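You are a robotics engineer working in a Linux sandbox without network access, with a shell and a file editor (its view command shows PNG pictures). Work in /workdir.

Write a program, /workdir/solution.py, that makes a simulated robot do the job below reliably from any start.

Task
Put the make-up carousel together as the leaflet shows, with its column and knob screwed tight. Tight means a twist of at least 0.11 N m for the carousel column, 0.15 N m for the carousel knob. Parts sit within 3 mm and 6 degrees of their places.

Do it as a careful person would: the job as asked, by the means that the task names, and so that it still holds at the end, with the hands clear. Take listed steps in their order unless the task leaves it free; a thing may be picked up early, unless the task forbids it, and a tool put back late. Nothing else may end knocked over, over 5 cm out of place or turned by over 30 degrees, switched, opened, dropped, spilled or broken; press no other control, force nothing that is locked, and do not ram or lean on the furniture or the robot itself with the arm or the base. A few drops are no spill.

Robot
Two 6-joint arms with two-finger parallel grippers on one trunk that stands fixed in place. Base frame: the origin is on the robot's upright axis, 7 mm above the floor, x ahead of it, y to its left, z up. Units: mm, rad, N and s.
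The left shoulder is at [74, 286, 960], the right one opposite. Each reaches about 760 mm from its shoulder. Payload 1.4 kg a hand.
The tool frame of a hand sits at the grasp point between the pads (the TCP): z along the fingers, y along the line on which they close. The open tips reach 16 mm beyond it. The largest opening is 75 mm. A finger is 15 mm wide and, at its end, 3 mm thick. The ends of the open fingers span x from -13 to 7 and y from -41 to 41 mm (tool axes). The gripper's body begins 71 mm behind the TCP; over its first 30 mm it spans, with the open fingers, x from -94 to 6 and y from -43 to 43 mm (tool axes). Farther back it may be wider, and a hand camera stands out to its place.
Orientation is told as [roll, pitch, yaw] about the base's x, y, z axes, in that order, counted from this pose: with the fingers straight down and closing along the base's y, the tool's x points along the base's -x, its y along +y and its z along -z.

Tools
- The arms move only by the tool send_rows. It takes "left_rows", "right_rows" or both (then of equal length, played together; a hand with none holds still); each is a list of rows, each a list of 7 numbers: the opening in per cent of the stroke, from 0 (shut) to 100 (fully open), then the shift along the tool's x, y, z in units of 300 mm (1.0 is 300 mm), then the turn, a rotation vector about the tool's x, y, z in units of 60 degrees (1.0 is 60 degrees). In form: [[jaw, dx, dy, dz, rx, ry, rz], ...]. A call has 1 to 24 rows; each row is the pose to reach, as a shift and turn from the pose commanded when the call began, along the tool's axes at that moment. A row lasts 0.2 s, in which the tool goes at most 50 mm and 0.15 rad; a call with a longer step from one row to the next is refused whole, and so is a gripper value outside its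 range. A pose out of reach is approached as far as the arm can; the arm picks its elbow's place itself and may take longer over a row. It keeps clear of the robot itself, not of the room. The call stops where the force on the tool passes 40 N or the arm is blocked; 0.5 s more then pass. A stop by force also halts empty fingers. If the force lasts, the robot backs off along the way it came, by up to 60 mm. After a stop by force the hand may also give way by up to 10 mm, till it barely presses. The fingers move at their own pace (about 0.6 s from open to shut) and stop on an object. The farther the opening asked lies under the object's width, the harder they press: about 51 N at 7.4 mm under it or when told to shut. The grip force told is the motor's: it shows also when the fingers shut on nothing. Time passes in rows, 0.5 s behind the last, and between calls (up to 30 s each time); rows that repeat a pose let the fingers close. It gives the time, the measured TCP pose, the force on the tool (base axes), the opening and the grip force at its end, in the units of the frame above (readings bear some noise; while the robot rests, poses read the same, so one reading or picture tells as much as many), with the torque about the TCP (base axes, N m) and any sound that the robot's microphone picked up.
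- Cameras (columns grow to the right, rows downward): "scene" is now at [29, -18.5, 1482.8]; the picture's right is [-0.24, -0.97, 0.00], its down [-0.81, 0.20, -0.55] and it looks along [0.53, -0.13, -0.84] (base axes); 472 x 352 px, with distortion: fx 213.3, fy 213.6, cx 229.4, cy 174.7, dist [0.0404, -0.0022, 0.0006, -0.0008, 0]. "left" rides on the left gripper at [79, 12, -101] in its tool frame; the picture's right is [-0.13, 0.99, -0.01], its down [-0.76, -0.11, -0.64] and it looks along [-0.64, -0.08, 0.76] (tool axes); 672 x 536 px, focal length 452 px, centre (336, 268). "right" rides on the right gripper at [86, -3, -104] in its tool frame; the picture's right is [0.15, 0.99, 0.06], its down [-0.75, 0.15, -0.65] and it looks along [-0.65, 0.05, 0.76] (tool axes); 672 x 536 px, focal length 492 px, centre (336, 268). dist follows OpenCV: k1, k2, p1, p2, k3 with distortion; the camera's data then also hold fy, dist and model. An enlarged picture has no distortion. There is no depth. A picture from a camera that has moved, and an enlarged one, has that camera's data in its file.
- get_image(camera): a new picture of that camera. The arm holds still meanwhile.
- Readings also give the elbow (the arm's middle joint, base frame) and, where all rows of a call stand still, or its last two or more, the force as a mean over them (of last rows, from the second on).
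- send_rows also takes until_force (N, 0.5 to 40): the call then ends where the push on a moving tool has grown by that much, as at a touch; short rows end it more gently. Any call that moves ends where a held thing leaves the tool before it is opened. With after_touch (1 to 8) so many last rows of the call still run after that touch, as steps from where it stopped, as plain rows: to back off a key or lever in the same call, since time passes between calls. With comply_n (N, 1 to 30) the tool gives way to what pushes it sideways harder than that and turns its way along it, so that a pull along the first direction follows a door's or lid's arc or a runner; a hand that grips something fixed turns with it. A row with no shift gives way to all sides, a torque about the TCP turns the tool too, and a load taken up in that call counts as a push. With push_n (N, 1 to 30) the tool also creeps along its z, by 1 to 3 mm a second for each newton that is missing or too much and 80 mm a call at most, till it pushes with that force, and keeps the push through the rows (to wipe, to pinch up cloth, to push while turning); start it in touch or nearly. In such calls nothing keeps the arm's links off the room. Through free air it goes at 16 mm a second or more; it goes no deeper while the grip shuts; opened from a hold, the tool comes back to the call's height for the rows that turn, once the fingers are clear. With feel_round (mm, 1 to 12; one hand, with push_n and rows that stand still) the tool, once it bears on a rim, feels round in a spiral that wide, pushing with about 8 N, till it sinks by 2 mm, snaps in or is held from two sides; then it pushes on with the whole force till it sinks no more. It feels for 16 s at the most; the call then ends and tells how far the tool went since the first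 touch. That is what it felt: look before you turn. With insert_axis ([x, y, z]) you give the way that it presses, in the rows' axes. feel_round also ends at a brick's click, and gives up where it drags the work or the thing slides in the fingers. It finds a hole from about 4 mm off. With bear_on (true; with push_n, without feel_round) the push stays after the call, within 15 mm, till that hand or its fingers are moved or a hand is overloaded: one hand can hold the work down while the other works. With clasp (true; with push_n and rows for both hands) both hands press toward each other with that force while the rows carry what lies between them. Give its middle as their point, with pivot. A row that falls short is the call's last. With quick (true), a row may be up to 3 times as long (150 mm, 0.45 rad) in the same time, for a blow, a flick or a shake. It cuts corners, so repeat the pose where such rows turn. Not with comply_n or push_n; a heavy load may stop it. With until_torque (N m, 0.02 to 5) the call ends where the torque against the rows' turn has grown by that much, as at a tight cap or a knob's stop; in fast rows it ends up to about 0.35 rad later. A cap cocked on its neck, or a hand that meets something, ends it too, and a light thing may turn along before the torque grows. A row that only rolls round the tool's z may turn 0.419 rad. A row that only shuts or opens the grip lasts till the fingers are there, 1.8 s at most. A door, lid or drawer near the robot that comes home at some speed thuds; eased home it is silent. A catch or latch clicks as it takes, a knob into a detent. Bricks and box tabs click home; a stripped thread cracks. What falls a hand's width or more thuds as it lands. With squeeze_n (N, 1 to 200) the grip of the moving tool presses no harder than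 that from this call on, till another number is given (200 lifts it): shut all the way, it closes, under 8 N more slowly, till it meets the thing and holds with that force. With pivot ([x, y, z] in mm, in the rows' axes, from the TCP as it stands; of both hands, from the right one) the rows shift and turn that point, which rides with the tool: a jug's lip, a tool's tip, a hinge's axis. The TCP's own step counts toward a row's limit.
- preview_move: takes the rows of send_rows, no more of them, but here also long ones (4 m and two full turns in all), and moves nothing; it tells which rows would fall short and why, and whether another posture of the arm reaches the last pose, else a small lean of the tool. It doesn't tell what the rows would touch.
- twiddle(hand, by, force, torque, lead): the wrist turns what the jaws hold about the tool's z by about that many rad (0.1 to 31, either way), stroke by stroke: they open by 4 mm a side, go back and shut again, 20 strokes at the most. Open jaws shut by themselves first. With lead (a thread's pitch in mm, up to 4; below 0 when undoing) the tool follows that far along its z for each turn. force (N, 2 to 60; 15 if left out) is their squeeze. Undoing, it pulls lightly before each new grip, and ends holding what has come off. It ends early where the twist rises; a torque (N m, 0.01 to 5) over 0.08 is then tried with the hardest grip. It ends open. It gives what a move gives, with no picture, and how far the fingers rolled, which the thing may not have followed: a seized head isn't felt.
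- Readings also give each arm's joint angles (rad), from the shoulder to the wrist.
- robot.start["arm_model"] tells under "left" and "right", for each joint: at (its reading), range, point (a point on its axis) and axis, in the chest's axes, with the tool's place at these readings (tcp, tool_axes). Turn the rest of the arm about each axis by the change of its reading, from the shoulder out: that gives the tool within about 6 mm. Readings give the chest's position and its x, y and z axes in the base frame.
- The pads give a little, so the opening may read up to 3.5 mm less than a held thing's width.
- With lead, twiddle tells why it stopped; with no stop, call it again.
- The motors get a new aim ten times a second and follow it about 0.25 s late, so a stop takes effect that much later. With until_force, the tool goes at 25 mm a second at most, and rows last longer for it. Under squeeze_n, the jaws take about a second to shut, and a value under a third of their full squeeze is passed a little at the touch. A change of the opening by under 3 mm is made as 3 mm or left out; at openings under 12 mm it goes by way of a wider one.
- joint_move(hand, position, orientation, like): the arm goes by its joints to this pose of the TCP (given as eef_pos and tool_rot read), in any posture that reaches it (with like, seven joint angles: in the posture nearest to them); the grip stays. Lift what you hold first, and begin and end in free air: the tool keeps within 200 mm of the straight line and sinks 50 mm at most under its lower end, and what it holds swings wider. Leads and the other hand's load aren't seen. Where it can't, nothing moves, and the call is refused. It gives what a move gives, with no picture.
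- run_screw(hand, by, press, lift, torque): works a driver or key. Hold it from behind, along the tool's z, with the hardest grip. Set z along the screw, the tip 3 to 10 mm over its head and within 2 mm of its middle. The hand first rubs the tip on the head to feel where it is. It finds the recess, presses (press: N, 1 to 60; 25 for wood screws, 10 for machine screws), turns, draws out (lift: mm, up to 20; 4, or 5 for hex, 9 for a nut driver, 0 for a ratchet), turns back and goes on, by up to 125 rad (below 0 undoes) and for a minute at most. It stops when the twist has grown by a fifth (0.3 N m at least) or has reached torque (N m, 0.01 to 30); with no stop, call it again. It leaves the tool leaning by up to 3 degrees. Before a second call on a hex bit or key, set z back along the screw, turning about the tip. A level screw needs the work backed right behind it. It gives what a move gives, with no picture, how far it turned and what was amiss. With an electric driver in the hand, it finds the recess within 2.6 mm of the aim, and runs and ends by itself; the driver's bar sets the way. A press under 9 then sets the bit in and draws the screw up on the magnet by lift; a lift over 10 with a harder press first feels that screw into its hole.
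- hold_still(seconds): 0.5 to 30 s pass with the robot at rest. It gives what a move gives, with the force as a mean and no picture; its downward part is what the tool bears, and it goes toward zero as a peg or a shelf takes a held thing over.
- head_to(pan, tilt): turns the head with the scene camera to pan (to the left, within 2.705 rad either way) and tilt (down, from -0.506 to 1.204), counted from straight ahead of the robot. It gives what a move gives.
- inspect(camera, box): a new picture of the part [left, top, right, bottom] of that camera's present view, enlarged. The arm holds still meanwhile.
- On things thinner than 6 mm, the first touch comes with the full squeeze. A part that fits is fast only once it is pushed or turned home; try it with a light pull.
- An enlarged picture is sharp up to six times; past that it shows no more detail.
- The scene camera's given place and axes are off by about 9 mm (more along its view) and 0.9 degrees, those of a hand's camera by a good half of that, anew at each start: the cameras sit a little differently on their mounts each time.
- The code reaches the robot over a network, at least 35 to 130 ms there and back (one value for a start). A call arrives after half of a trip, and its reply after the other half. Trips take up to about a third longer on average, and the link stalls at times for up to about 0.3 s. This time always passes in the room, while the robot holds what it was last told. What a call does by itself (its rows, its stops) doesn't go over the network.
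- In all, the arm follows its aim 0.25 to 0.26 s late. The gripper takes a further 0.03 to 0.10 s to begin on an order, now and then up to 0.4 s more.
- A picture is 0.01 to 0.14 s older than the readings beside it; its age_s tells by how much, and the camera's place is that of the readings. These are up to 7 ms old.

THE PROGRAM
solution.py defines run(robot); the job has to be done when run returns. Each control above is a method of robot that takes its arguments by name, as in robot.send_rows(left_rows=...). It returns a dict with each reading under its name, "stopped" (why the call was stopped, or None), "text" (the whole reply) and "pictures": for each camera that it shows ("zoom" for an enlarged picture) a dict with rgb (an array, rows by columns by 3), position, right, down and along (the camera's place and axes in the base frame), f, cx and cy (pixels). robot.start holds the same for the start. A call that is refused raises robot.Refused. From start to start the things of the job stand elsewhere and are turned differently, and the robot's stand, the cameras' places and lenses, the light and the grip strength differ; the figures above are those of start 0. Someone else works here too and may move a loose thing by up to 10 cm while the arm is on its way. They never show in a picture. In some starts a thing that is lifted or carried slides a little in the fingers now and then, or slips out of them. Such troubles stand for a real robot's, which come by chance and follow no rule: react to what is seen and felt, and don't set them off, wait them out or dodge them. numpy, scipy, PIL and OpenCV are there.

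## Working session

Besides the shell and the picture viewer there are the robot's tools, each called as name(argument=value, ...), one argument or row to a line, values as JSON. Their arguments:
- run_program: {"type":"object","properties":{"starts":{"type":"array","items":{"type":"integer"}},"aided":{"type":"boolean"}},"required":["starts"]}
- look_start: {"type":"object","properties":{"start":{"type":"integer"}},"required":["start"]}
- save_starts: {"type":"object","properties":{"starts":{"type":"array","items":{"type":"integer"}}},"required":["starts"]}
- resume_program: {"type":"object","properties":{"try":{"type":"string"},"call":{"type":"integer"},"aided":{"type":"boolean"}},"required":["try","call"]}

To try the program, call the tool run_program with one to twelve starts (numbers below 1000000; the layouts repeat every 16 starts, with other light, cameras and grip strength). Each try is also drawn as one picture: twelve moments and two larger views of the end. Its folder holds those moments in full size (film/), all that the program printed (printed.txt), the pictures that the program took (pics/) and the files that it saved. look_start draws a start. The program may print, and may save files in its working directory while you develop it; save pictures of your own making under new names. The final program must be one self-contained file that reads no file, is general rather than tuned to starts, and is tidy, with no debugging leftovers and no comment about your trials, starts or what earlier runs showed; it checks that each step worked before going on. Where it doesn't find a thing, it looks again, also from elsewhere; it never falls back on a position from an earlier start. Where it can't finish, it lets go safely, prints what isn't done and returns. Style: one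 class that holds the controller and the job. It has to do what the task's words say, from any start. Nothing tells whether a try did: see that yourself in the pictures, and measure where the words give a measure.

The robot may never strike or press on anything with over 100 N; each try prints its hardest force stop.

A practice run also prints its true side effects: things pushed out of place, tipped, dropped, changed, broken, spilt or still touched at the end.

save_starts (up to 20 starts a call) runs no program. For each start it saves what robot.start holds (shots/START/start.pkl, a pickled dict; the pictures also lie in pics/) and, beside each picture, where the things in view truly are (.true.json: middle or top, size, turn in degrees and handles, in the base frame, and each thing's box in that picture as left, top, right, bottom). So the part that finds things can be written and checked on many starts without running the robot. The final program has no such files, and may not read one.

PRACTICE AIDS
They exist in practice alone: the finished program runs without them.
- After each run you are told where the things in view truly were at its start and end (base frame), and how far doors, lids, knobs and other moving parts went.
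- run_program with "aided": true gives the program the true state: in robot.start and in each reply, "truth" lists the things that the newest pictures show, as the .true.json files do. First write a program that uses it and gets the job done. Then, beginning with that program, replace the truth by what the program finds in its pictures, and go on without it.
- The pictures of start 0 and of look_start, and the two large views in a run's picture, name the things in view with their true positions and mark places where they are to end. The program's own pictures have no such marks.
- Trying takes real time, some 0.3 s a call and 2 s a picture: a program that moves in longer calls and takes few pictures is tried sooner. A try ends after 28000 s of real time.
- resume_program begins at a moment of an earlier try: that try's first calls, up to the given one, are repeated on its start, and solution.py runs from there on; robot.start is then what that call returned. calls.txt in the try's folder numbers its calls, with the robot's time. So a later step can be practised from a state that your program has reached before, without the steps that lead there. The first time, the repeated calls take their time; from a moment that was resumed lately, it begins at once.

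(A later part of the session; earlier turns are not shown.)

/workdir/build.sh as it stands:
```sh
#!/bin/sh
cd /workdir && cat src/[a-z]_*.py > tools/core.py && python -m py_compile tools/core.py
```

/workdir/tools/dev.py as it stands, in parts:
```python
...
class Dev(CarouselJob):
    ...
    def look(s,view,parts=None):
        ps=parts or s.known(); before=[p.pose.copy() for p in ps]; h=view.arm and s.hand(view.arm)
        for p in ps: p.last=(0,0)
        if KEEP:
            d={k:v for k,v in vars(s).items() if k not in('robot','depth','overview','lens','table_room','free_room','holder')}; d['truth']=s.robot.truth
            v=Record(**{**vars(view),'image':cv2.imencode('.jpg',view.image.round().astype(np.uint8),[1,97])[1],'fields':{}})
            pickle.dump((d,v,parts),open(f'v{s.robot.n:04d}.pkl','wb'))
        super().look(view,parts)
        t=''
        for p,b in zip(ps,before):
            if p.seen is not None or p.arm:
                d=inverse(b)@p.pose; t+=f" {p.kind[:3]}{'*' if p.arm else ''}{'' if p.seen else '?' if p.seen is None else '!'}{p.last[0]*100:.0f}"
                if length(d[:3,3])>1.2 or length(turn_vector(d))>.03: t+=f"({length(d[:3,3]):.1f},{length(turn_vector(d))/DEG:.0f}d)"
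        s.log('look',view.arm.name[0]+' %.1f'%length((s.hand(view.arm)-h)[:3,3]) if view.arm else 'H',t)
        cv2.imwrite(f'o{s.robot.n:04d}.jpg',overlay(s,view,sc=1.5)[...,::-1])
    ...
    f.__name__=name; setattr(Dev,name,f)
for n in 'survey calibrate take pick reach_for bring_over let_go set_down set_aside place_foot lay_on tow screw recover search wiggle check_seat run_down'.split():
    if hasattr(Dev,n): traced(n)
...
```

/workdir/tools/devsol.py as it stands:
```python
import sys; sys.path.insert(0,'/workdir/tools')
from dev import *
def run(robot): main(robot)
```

```bash
cd /workdir && cat src/d_motion.py
```

```text
    # ------------------------------------------------------------ planning

    def other(self, arm):
        return self.arms[arm is self.arms[0]]

    def held(self, arm):
        return next((part for part in self.known() if part.arm is arm), None)

    def scaled(self, poses):
        """Poses within a part of scale 1, for the parts' true size."""
        out = poses.copy()
        out[..., :3, 3] *= self.scale
        return out

    def joints_at(self, arm, poses):
        """Roughly what the joints would read with the hand at poses in the world."""
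        base, twist = self.floor()[0] @ arm.base, self.state[arm.base_slot]
        plain = joints_for(base, poses)
        change = joints_for(base @ motion(twist), poses) - plain
        change *= ELBOW_SLACK / np.maximum(abs(change[..., 2:3]), ELBOW_SLACK)
        errors = self.state[arm.error_slot][:JOINT_ERRORS.size].reshape(6, -1) * JOINT_ERRORS
        return plain + change - errors[:, 0] + (twist[5], 0, 0, 0, 0, 0)

    def reading_for(self, arm, pose):
        """The tool pose that the motors would tell with the hand at a pose in the world."""
        read = joint_frames(arm.base, self.joints_at(arm, pose).clip(JOINT_LOW, JOINT_HIGH))[-1]
        for _ in range(6):
            joints = joints_for(arm.base, read).clip(JOINT_LOW, JOINT_HIGH)
            twists = error_twists(joint_frames(arm.base, joints), joints, arm.directions)
            there = Record(**{**vars(arm), "read": read, "joints": joints, "twists": twists})
            read = read @ inverse(self.hand(there)) @ pose
        return read

    def gaps(self, arm, balls, ignored=()):
        """How far each of an arm's balls is from all else, up to some centimetres."""
        points, radii = balls[..., :3].reshape(-1, 3), balls[..., 3].ravel()
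        foreign = np.hypot(on_map(self.free_room, points),
                           np.maximum(points[:, 2] - FOREIGN_HEIGHT, 0))
        distance = np.min([points[:, 2], foreign, length(points[:, :2]) - TRUNK_RADIUS], 0)
        for part in self.known():
            if part.arm is not arm and part not in ignored:
                reach = np.hypot(part.shape.radius, part.shape.height / 2) + 45
                near = length(points - self.middle(part)) < reach + radii
                distance[near] = np.minimum(distance[near], self.distance(part, points[near]))
        if self.other(arm) not in ignored:
            others = self.robot_balls(self.other(arm))
            others = np.r_[others[:56:7], others[others[:, 3] > 8]]
            low, high = others[:, :3].min(0) - 130, others[:, :3].max(0) + 130
            near = ((points > low) & (points < high)).all(1)
            apart = (cdist(points[near], others[:, :3]) - others[:, 3]).min(1) - ARMS_APART
            distance[near] = np.minimum(distance[near], apart)
        return (distance - radii).reshape(balls.shape[:-1])

    def moving_balls(self, arm, opening):
        """Balls round a hand, with more to spare away from its tips, in tool axes."""
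        balls = hand_balls(opening, arm.mount[:3, 3])
        balls[:, 3] += np.clip(-balls[:, 2] / 20, 0, 3)
        return balls

    def pose_costs(self, arm, poses, opening, ignored=()):
        """How awkward each hand pose is; infinite if it is impossible."""
        shape, poses = poses.shape[:-2], poses.reshape(-1, 4, 4)
        balls = self.moving_balls(arm, opening)
        costs, room = np.full(len(poses), np.inf), joint_room(self.joints_at(arm, poses))
        above_table = (poses[:, 2, :3] @ balls[:, :3].T + poses[:, 2, 3:] > balls[:, 3]).all(1)
        good = np.flatnonzero((room > JOINT_SPARE) & above_table)
        for some in np.array_split(good, 1 + len(good) // 1000):
            gaps = self.gaps(arm, move_balls(poses[some], balls), ignored)
            cost = (3 * np.maximum(0.3 - room[some], 0)
                    + 0.02 * length(np.maximum(np.minimum(2 * balls[:, 3], 10) - gaps, 0)))
            costs[some] = np.where(gaps.min(1) > 0, cost, np.inf)
        return costs.reshape(shape)

    def approach_costs(self, arm, poses, opening, ignored=(), away=RISE * ABOVE):
        """The costs of hand poses with the way to them, at whose start the fingers are wide open."""
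        costs = self.pose_costs(arm, poses, opening, ignored)
        for share, width in ((1, STROKE), (0.5, opening), (0.2, opening)):
            good = np.isfinite(costs)
            costs[good] = np.maximum(costs[good], self.pose_costs(
                arm, backed_off(poses[good], share * away), width, ignored))
        return costs

    def grips(self, part):
        """The hand's poses on a part, in the part's frame, by way and spin; and the ways' costs."""
        grip = GRIPS[part.kind]
        ways = self.scaled(grip.contacts) @ grip.hands
        balls = move_balls(ways, self.moving_balls(self.arms[0], self.opening_for(part)))
        gaps = self.scale * distance_to(part.shape, balls[..., :3].reshape(-1, 3) / self.scale)
        clear = (gaps.reshape(balls.shape[:-1]) > balls[..., 3]).all(-1)
        return Record(poses=grip.spins @ ways[clear][:, None], costs=(grip.costs * clear)[clear])

    def opening_for(self, part):
        return min(GRIPS[part.kind].opening * self.scale, STROKE)

    def grip_costs(self, part, poses, grips):
        """The costs of grips on a part at some poses, by arm, pose, way and spin."""
        hands = poses[:, None, None] @ grips.poses
        return grips.costs[:, None] + lean_costs(hands) + [
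            self.approach_costs(arm, hands, self.opening_for(part), (part, self.other(arm)))
            for arm in self.arms]

    def clear_way(self, arm, pose):
        """Joint angles along a way to a hand pose that keeps the arm and its load clear."""
        balls, load = self.moving_balls(arm, max(arm.opening, arm.jaw)), self.held(arm)
        if load:
            skin = np.r_[thinned(np.vstack(load.shape.pieces), 90), load.shape.inside[:20]]
            balls = np.r_[balls, np.c_[apply(load.pose, skin * self.scale), np.full(len(skin), 2)]]
        base = self.floor()[0] @ arm.base
        ends = np.array([arm.joints, joints_for(arm.base, self.reading_for(arm, pose))])
        errors = joints_for(base, np.array([self.hand(arm), pose])) - ends
        share = np.linspace(0, 1, 33)
        eased = share ** 2 * (3 - 2 * share)
        blend = np.c_[1 - eased, eased]
        bumps = np.c_[4 * share * (1 - share), 12 * share * (1 - share) ** 4, 12 * share ** 4 * (1 - share)]
        best = None
        for effort in range(300):
            detour = (np.outer((0.1 * effort, 0, 0), LIFTING) if effort < 8 else best.detour
                      + self.random.normal(0, 0.2, (3, 6)) * (self.random.random((3, 6)) < 0.25))
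            way = (blend @ ends + bumps @ detour).clip(JOINT_LOW, JOINT_HIGH)
            frames = joint_frames(base, way + blend @ errors)
            gaps = self.gaps(arm, np.concatenate(
                [move_balls(frames[-1], balls), arm_balls(frames)], 1)).min(1)
            wanted = np.minimum(gaps[0] + 80 * share, max(gaps[-1], 0) + 80 * (1 - share))
            lack = np.maximum(np.minimum(wanted, 25) - gaps, 0)
            cost = length(lack) + 5 * np.linalg.norm(detour)
            if not best or cost < best.cost:
                best = Record(cost=cost, detour=detour, way=way, lack=lack.max(),
                              clear=(gaps > np.minimum(wanted, 8) - 4).all())
            if best.lack < 2 + effort / 30 and best.clear:
                break
        if not best.clear:
            raise RuntimeError(f"the {arm.name} arm has no clear way")
        return best.way

    # ------------------------------------------------------------ moving

    def play(self, arm, poses, **options):
        """Send the tool through poses, given as its motors would read them."""
        way = [arm.aim]
        for pose in (within_reach(arm.base, pose) for pose in poses):
            step = inverse(way[-1]) @ pose
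            rows = max(length(step[:3, 3]) / 48, length(turn_vector(step)) / 0.145)
            way += list(straight(way[-1], pose, int(rows) + 1))
        for first in range(1, len(way), 24):
            some = np.array(way[first:first + 24])
            steps = inverse(arm.aim) @ some
            rows = np.c_[np.full(len(some), min(100 * arm.jaw / STROKE, 100)),
                         steps[:, :3, 3] / 300, turn_vector(steps) / (60 * DEG)]
            self.note(self.robot.send_rows(**{arm.name + "_rows": rows.tolist()}, **options))
            arm.aim = arm.read if self.reply["stopped"] else some[-1]
            # Fingers that slide round a fitted part are told as having lost it.
            if "held thing" in str(self.reply["stopped"]) and not self.held(arm):
                return
            if self.reply["stopped"]:
                raise RuntimeError(f"the {arm.name} arm was stopped: {self.reply['stopped']}")
            if "out of reach" in self.reply["text"] or length((arm.aim - arm.read)[:3, 3]) > 50:
                self.stay(arm)
                raise RuntimeError(f"the {arm.name} arm fell short")

    def stay(self, arm):
        """Make the pose that an arm has got to its aim."""
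        arm.aim = arm.read
        position, orientation, like = (self.reply[f"{arm.name}_{reading}"]
                                       for reading in ("eef_pos", "tool_rot", "joint angles"))
        self.note(self.robot.joint_move(hand=arm.name, position=position, orientation=orientation,
                                        like=like))

    def relax(self, arm):
        self.play(arm, straight(arm.aim, arm.read, 2))

    def set_jaw(self, arm, opening, squeeze=200):
        arm.jaw = opening
        self.play(arm, [arm.aim], squeeze_n=squeeze)

    def travel(self, arm, pose):
        """Take the hand to a pose by a clear way, starting and ending gently."""
        way = self.clear_way(arm, pose)
        poses = joint_frames(arm.base, way)[-1]
        steps = inverse(poses[:-1]) @ poses[1:]
        rows = np.r_[0, np.cumsum(np.maximum(length(steps[:, :3, 3]) / 44,
                                             length(turn_vector(steps)) / 0.135))]
        count = np.arange(1, int(rows[-1]) + 4)
        done = np.cumsum(np.minimum(count, count[::-1]).clip(None, 3))
        joints = np.transpose([np.interp(done / done[-1] * rows[-1], rows, each) for each in way.T])
        self.play(arm, joint_frames(arm.base, joints)[-1])

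    def move(self, arm, pose, pace=15):
        """Go straight to a pose, by pace mm a row, allowing for the lag that the arm has now."""
        goal = self.reading_for(arm, pose) @ inverse(arm.read) @ arm.aim
        self.play(arm, straight(arm.aim, goal, int(length((goal - arm.aim)[:3, 3]) / pace) + 1))

    def nudge(self, arm, *steps):
        """Shift the hand's aim slowly by one step after the other."""
        way = [arm.aim]
        for step in steps:
            way += list(straight(way[-1], shift(*step) @ way[-1], int(length(step) / 2.5) + 1))
        self.play(arm, way[1:])

    def wiggle(self, arm, radius):
        """Circle the hand's aim outward to a radius and back to where it was."""
        share = np.arange(1, 25) / 24
        radii, angles = radius * np.sin(np.pi * share), 6 * np.pi * share
        self.play(arm, shift(radii * np.cos(angles), radii * np.sin(angles)) @ arm.aim)

    def settle(self, arm, pose, tolerance=1.0, point=None):
        """Nudge the hand till a point that goes with it (the TCP if none) is in place."""
        local = np.r_[0, 0, 0, 1] if point is None else inverse(pose) @ np.r_[point, 1]
        for _ in range(10):
            hand = self.hand(arm)
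            miss = (pose - hand)[:3] @ local
            if length(turn_vector(inverse(pose) @ hand)) > 0.016:
                self.move(arm, pose, 3)
            elif length(miss * (1, 1, 0.4)) > tolerance:
                self.play(arm, [shift(*miss * np.clip(length(miss) / 5, 0.55, 0.9)) @ arm.aim])
            else:
                break

    def park(self, arm):
        pose = (self.floor()[0] @ shift(170, 560 * arm.side, 1000)
                @ turn("z", 65 * DEG * arm.side) @ TOOL_DOWN)
        if length((pose - self.hand(arm))[:3, 3]) > 40:
            self.travel(arm, pose)
```

```bash
cd /workdir && python - <<'E'
import re
s=open('tools/dev.py').read()
s=s.replace("'table_room','free_room','holder')","'table_room','free_room')")
s=s.replace("check_seat run_down'","check_seat run_down insert withdraw'")
open('tools/dev.py','w').write(s)
E
./build.sh && cp tools/devsol.py solution.py && cat src/c_estimate.py | sed -n 1,330p
```

```text
# ---------------------------------------------------------------- the job

TABLE, SCALE, HEAD = 0, 1, slice(2, 8)
GOOD_FIT, SURE_FIT = 0.41, 0.46
NUDGED = np.array([4, 4, 0.3, 0.005, 0.005, 0.1])
SLIPPED = np.array([4, 0.3, 4, 0.03, 0.15, 0.03])
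SEARCH_ORDER = ("lower tier", "upper tier", "foot", "cup", "divider", "column", "knob", "ring")
FOREIGN_HEIGHT, TRUNK_RADIUS, ARMS_APART = 28, 150, 12
JOINT_SPARE, RISE = 0.06, 65
ABOVE, BEHIND = np.array([1, 0]), np.array([0.1, 1])
PITCH, MOST_TURNS, SNUG, TIGHT = 1.25, 12, 0.22, 0.42
ATTEMPTS, MOST_STEPS = 6, 40
LIFTING = np.array([0, -1, 0, 1, 0, 0])


class CarouselJob:
    """The estimate of the world, the control of both arms and the job's steps."""

    def __init__(self, robot):
        self.robot = robot
        self.random = np.random.default_rng(0)
        self.state = np.array([738.0, 1.0, 0, 0, 0, 0, 0, 0])
        self.covariance = np.diag([10, 0.05, 5, 5, 8, 0.01, 0.01, 0.01]) ** 2
        self.arms = [self.make_arm("left", 1), self.make_arm("right", -1)]
        self.parts = [Record(slot=self.add_states(np.zeros(6)), kind=kind, shape=shape, pose=None,
                             parent=None, arm=None, seat=None, fitted=False, tight=False,
                             marked=True, seen=None)
                      for kind, shape in SHAPES.items() for _ in range(COUNTS.get(kind, 1))]
        self.foot, self.ring, self.lower, self.column, self.upper, self.knob, self.holder = (
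            part for part in self.parts if part.kind not in COUNTS)
        self.lens = robot.start["pictures"]["scene"]
        self.table_room = self.free_room = np.full(MAP_POINTS.shape[:2], 999.0)
        self.overview = self.spot = None
        self.prepared = False
        self.note(robot.start)

    # ------------------------------------------------------------ the estimate

    @property
    def scale(self):
        return self.state[SCALE]

    def add_states(self, spreads):
        first = len(self.state)
        self.state = np.pad(self.state, (0, len(spreads)))
        self.covariance = np.pad(self.covariance, (0, len(spreads)))
        self.covariance[first:, first:] = np.diag(spreads) ** 2
        return slice(first, len(self.state))

    def make_arm(self, name, side):
        base, read = shift(60, side * 300, 960), read_pose(self.robot.start, name)
        return Record(name=name, side=side, base=base, read=read, aim=read,
                      joints=joints_for(base, read), directions=np.zeros(6),
                      opening=STROKE, jaw=STROKE,
                      mount=inverse(read) @ camera_pose(self.robot.start["pictures"][name]),
                      mount_slot=self.add_states([3.3, 3.3, 4.5, 0.006, 0.006, 0.006]),
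                      base_slot=self.add_states(BASE_ERRORS),
                      error_slot=self.add_states(np.ones(JOINT_ERRORS.size + len(BUILD_ERRORS))),
                      drift_slot=self.add_states(DRIFT))

    def note(self, reply):
        """Take in the readings that a call gave."""
        self.reply = reply
        for arm in self.arms:
            arm.opening = reply[arm.name + "_grip_width"]
            self.note_pose(arm, read_pose(reply, arm.name))

    def note_pose(self, arm, read):
        joints = joints_for(arm.base, read)
        change = joints - arm.joints
        arm.read, arm.joints = read, joints
        arm.directions = np.clip(arm.directions + change / 0.003, -1, 1)
        arm.frames = joint_frames(arm.base, joints)
        arm.twists = error_twists(arm.frames, joints, arm.directions)
        # What the error model leaves over is new at every posture.
        kept, slot = np.exp(-length(change) / 0.5), arm.drift_slot
        self.state[slot] *= kept
        self.covariance[slot] *= kept
        self.covariance[:, slot] *= kept
        self.unsettle(arm, np.sqrt(1 - kept ** 2) * np.interp(joints[2], (0.3, 0.9), (2.5, 1)))

    def floor(self):
        """The base frame in the world, and the slopes of its twist by the state."""
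        slopes = np.zeros((6, len(self.state)))
        slopes[2, TABLE] = -1
        return shift(z=-self.state[TABLE]), slopes

    def corrected(self, pose, slopes, slot):
        """A pose and its slopes, after the twist that the state holds in a slot."""
        pose = pose @ motion(self.state[slot])
        slopes[:, slot] += adjoint(pose)
        return pose, slopes

    def locate_hand(self, arm):
        error, slopes = self.floor()
        twist, twist_slopes = base_error(arm.joints, self.state[arm.base_slot])
        slopes[:, arm.base_slot] = adjoint(error @ arm.base) @ twist_slopes
        error = error @ arm.base @ motion(twist) @ inverse(arm.base)
        for twists, step in zip(arm.twists, motion(arm.twists @ self.state[arm.error_slot])):
            slopes[:, arm.error_slot] += adjoint(error) @ twists
            error = error @ step
        return self.corrected(error @ arm.read, slopes, arm.drift_slot)

    def locate_camera(self, view):
        if view.arm:
            hand, slopes = self.locate_hand(view.arm)
            return self.corrected(hand @ view.arm.mount, slopes, view.arm.mount_slot)
        floor, slopes = self.floor()
        return self.corrected(floor @ view.given, slopes, HEAD)

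    def locate_carrier(self, part):
        if part.arm:
            return self.locate_hand(part.arm)
        if part.parent:
            return self.locate(part.parent)
        return np.eye(4), np.zeros((6, len(self.state)))

    def locate(self, part):
        carrier, slopes = self.locate_carrier(part)
        return self.corrected(carrier @ part.pose, slopes, part.slot)

    def where(self, part):
        return self.locate(part)[0]

    def hand(self, arm):
        return self.locate_hand(arm)[0]

    def loosen(self, part, spreads, frame=None):
        """Allow for a motion of the part, given in a frame (level axes if none)."""
        pose = self.where(part)
        frame = shift(*self.middle(part)) if frame is None else frame
        root = adjoint(inverse(pose) @ frame) * spreads
        self.covariance[part.slot, part.slot] += root @ root.T

    def middle(self, part):
        return self.where(part)[:3] @ (0, 0, part.shape.height * self.scale / 2, 1)

    def put(self, part, pose, spreads, parent=None, arm=None, frame=None, kept=(0,) * 6):
        """Set a part's pose in the world and what carries it from now on.

        What is known of the twist components that are marked in kept is carried
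        over. These and the new spreads are in the frame (level axes if none).
        """
        slopes = self.locate(part)[1] if any(kept) else 0
        part.parent, part.arm = parent, arm
        carrier, carrier_slopes = self.locate_carrier(part)
        part.pose = inverse(carrier) @ pose
        frame = shift(*self.middle(part)) if frame is None else frame
        rows = ((adjoint(inverse(pose) @ frame) * kept) @ adjoint(inverse(frame))
                @ (slopes - carrier_slopes))
        self.covariance[part.slot] = rows @ self.covariance
        self.covariance[:, part.slot] = self.covariance @ rows.T
        self.loosen(part, spreads, frame)

    def spread(self, slopes, blur):
        return slopes @ self.covariance @ slopes.T + np.diag(blur ** 2)

    def update(self, fit):
        """Take a fitted outline into the estimate."""
        cross = self.covariance @ fit.slopes.T
        gain = cross @ np.linalg.inv(np.eye(7) + fit.information @ self.spread(fit.slopes, fit.blur))
        self.state += gain @ fit.pull
        self.covariance -= gain @ fit.information @ cross.T
        self.covariance = (self.covariance + self.covariance.T) / 2
        for part in self.known():
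            part.pose = part.pose @ motion(self.state[part.slot])
            self.state[part.slot] = 0

    def known(self):
        return [part for part in self.parts if part.pose is not None]

    def of_kind(self, kind):
        return [part for part in self.parts if part.kind == kind]

    def lose(self, part):
        part.pose = part.parent = part.arm = part.seen = None
        part.fitted = part.tight = False

    def in_holder(self, part):
        return part.kind == "divider" and not (part.arm or part.parent) and part.pose[2, 2] > 0.7

    def robot_balls(self, arm):
        """Balls that fill an arm and its hand, in the world."""
        return np.r_[move_balls(self.hand(arm), hand_balls(arm.opening, arm.mount[:3, 3])),
                     move_balls(self.floor()[0], arm_balls(arm.frames))]

    # ------------------------------------------------------------ seeing

    def view_from(self, picture, arm=None):
        """A view, with what stands in the way of sight at this moment."""
        view = make_view(picture, arm)
        if arm:
            self.note_pose(arm, view.given @ inverse(arm.mount))
        view.balls = move_balls(inverse(self.locate_camera(view)[0]),
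                                np.vstack([self.robot_balls(each) for each in self.arms]))
        return view

    def hand_view(self, arm):
        return self.view_from(self.robot.get_image(camera=arm.name)["pictures"][arm.name], arm)

    def in_sight(self, view, part, pose, seen, points):
        """Which points of a part can be seen; pose is in the world, seen in the camera."""
        local = apply(seen, points)
        shown = in_picture(view, project(view, local)) & (local[:, 2] > 40)
        if not shown.any():
            return shown
        eye = inverse(seen)[:3, 3]
        shown &= ~hidden_by_part(part.shape, points / self.scale, eye / self.scale, -0.4)
        shown &= ~hidden_by_balls(view.balls, local, np.zeros(3))
        line = unit(local.mean(0))
        size = length(local - local.mean(0)).max()
        for other in self.known():
            if other is part:
                continue
            frame = inverse(pose) @ self.where(other)
            middle = (seen @ frame)[:3] @ (0, 0, other.shape.height / 2, 1)
            reach = size + 1.1 * np.hypot(other.shape.radius, other.shape.height / 2)
            if length(middle - line * (middle @ line)) < reach:
                both = apply(inverse(frame), np.r_[points, [eye]]) / self.scale
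                shown &= ~hidden_by_part(other.shape, both[:-1], both[-1], 0)
        return shown

    def visible_edges(self, view, part, pose, seen):
        edges = outline(part.shape, inverse(seen)[:3, 3] / self.scale, part.marked) * self.scale
        if self.in_holder(part):
            edges = edges[edges[:, 2] > 12]
        return edges[self.in_sight(view, part, pose, seen, edges[:, :3])]

    def fit(self, view, part, sighted=False):
        """Fit a part's outline near where it is expected; None if it isn't in sight.

        A part that was just sighted in this view keeps to its place in it.
        """
        camera, camera_slopes = self.locate_camera(view)
        pose, slopes = self.locate(part)
        seen = inverse(camera) @ pose
        slopes = np.r_[adjoint(inverse(pose)) @ (slopes - camera_slopes),
                       np.eye(1, len(self.state), SCALE) / self.scale]
        blur = 0.1 * np.r_[1, 1, 1, np.full(4, 1 / part.shape.radius)]
        spread = 1.5 * self.spread(slopes, 4 * blur)
        if part.kind == "divider":
            # Seen edge on, a plate tells little of how it lies within its own plane.
            blur[[0, 2, 4]] *= 1 + 1.5 / max(abs(unit(inverse(seen)[:3, 3])[1]), 0.15) ** 2
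        if sighted:
            across = np.c_[np.cross(unit(inverse(seen)[:3, 3]), np.eye(3)), np.zeros((3, 4))]
            spread = np.linalg.inv(np.linalg.inv(spread) + across.T @ across / 3 ** 2)
        fit = fit_outline(view, lambda at: self.visible_edges(view, part, pose, at),
                          seen, spread, self.random)
        if fit:
            fit.slopes, fit.blur = slopes, blur
        return fit

    def surprise(self, fit):
        """The square of how far a fit would move the estimate, in standard deviations."""
        spread = self.spread(fit.slopes, fit.blur)
        pull = np.linalg.solve(np.eye(7) + fit.information @ spread, fit.pull)
        return pull @ spread @ pull

    def freedom(self, part):
        """What moves if a part does so unnoticed: the body, its spreads and their frame."""
        if part.arm:
            return part, SLIPPED, self.hand(part.arm)
        if not part.fitted:
            return part, NUDGED, None
        widest = self.lower if self.lower.fitted else self.foot
        return self.foot, NUDGED * (part is widest), None

    def observe(self, view, part):
        """Look for a part where it is expected, then as far off as it may have moved.

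        True if it is there, False if it isn't, None if the view can't tell.
        """
        fit = self.fit(view, part)
        if not fit or len(fit.edges) < np.clip(len(part.shape.edges) / 5, 35, 90):
            return None
        body, spreads, frame = self.freedom(part)
        if fit.score < SURE_FIT + 0.05 and spreads.any():
            before = self.covariance.copy()
            self.loosen(body, spreads, frame)
            second = self.fit(view, part)
            self.covariance = before
            if second and second.score > fit.score + 0.05 and len(second.edges) >= 35:
                fit = second
        if fit.score < GOOD_FIT or (self.surprise(fit) > 25 and not spreads.any()):
            return False
        for share in (0.1, 0.3, 1, 3):
            if self.surprise(fit) > 16:
                self.loosen(body, spreads * share, frame)
                if view.arm:
                    self.unsettle(view.arm, 1)
        self.update(fit)
        return True

    def look(self, view, parts=None):
        """Observe the parts in a view, the clearest first, and note which were seen."""
        camera = inverse(self.locate_camera(view)[0])

        def clearness(part):
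            pose = self.where(part)
            edges = self.visible_edges(view, part, pose, camera @ pose)
            return len(edges) * (part.kind != "divider")

        parts = sorted(parts or self.known(), key=clearness, reverse=True)
        before, outcomes = self.snapshot(), []
        # A false first match makes the others fail, so then another part goes first.
        for first in range(3):
            self.revert(before)
            for part in parts[first:] + parts[:first]:
                part.seen = self.observe(view, part)
            seen = [part.seen for part in parts]
            outcomes.append((seen.count(True) - seen.count(False), self.snapshot()))
            if seen.count(False) <= max(seen.count(True) / 3, 1):
                break
        self.revert(max(outcomes, key=lambda outcome: outcome[0])[1])

    def snapshot(self):
        return self.state.copy(), self.covariance.copy(), [dict(vars(part)) for part in self.parts]

    def revert(self, snapshot):
        self.state, self.covariance = snapshot[0].copy(), snapshot[1].copy()
        for part, fields in zip(self.parts, snapshot[2]):
            vars(part).update(fields)

    def unsettle(self, arm, amount):
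        """Allow for more of the tool's twist that its readings don't show."""
        self.covariance[arm.drift_slot, arm.drift_slot] += np.diag(amount * DRIFT) ** 2

    def observe_fingers(self, view):
```

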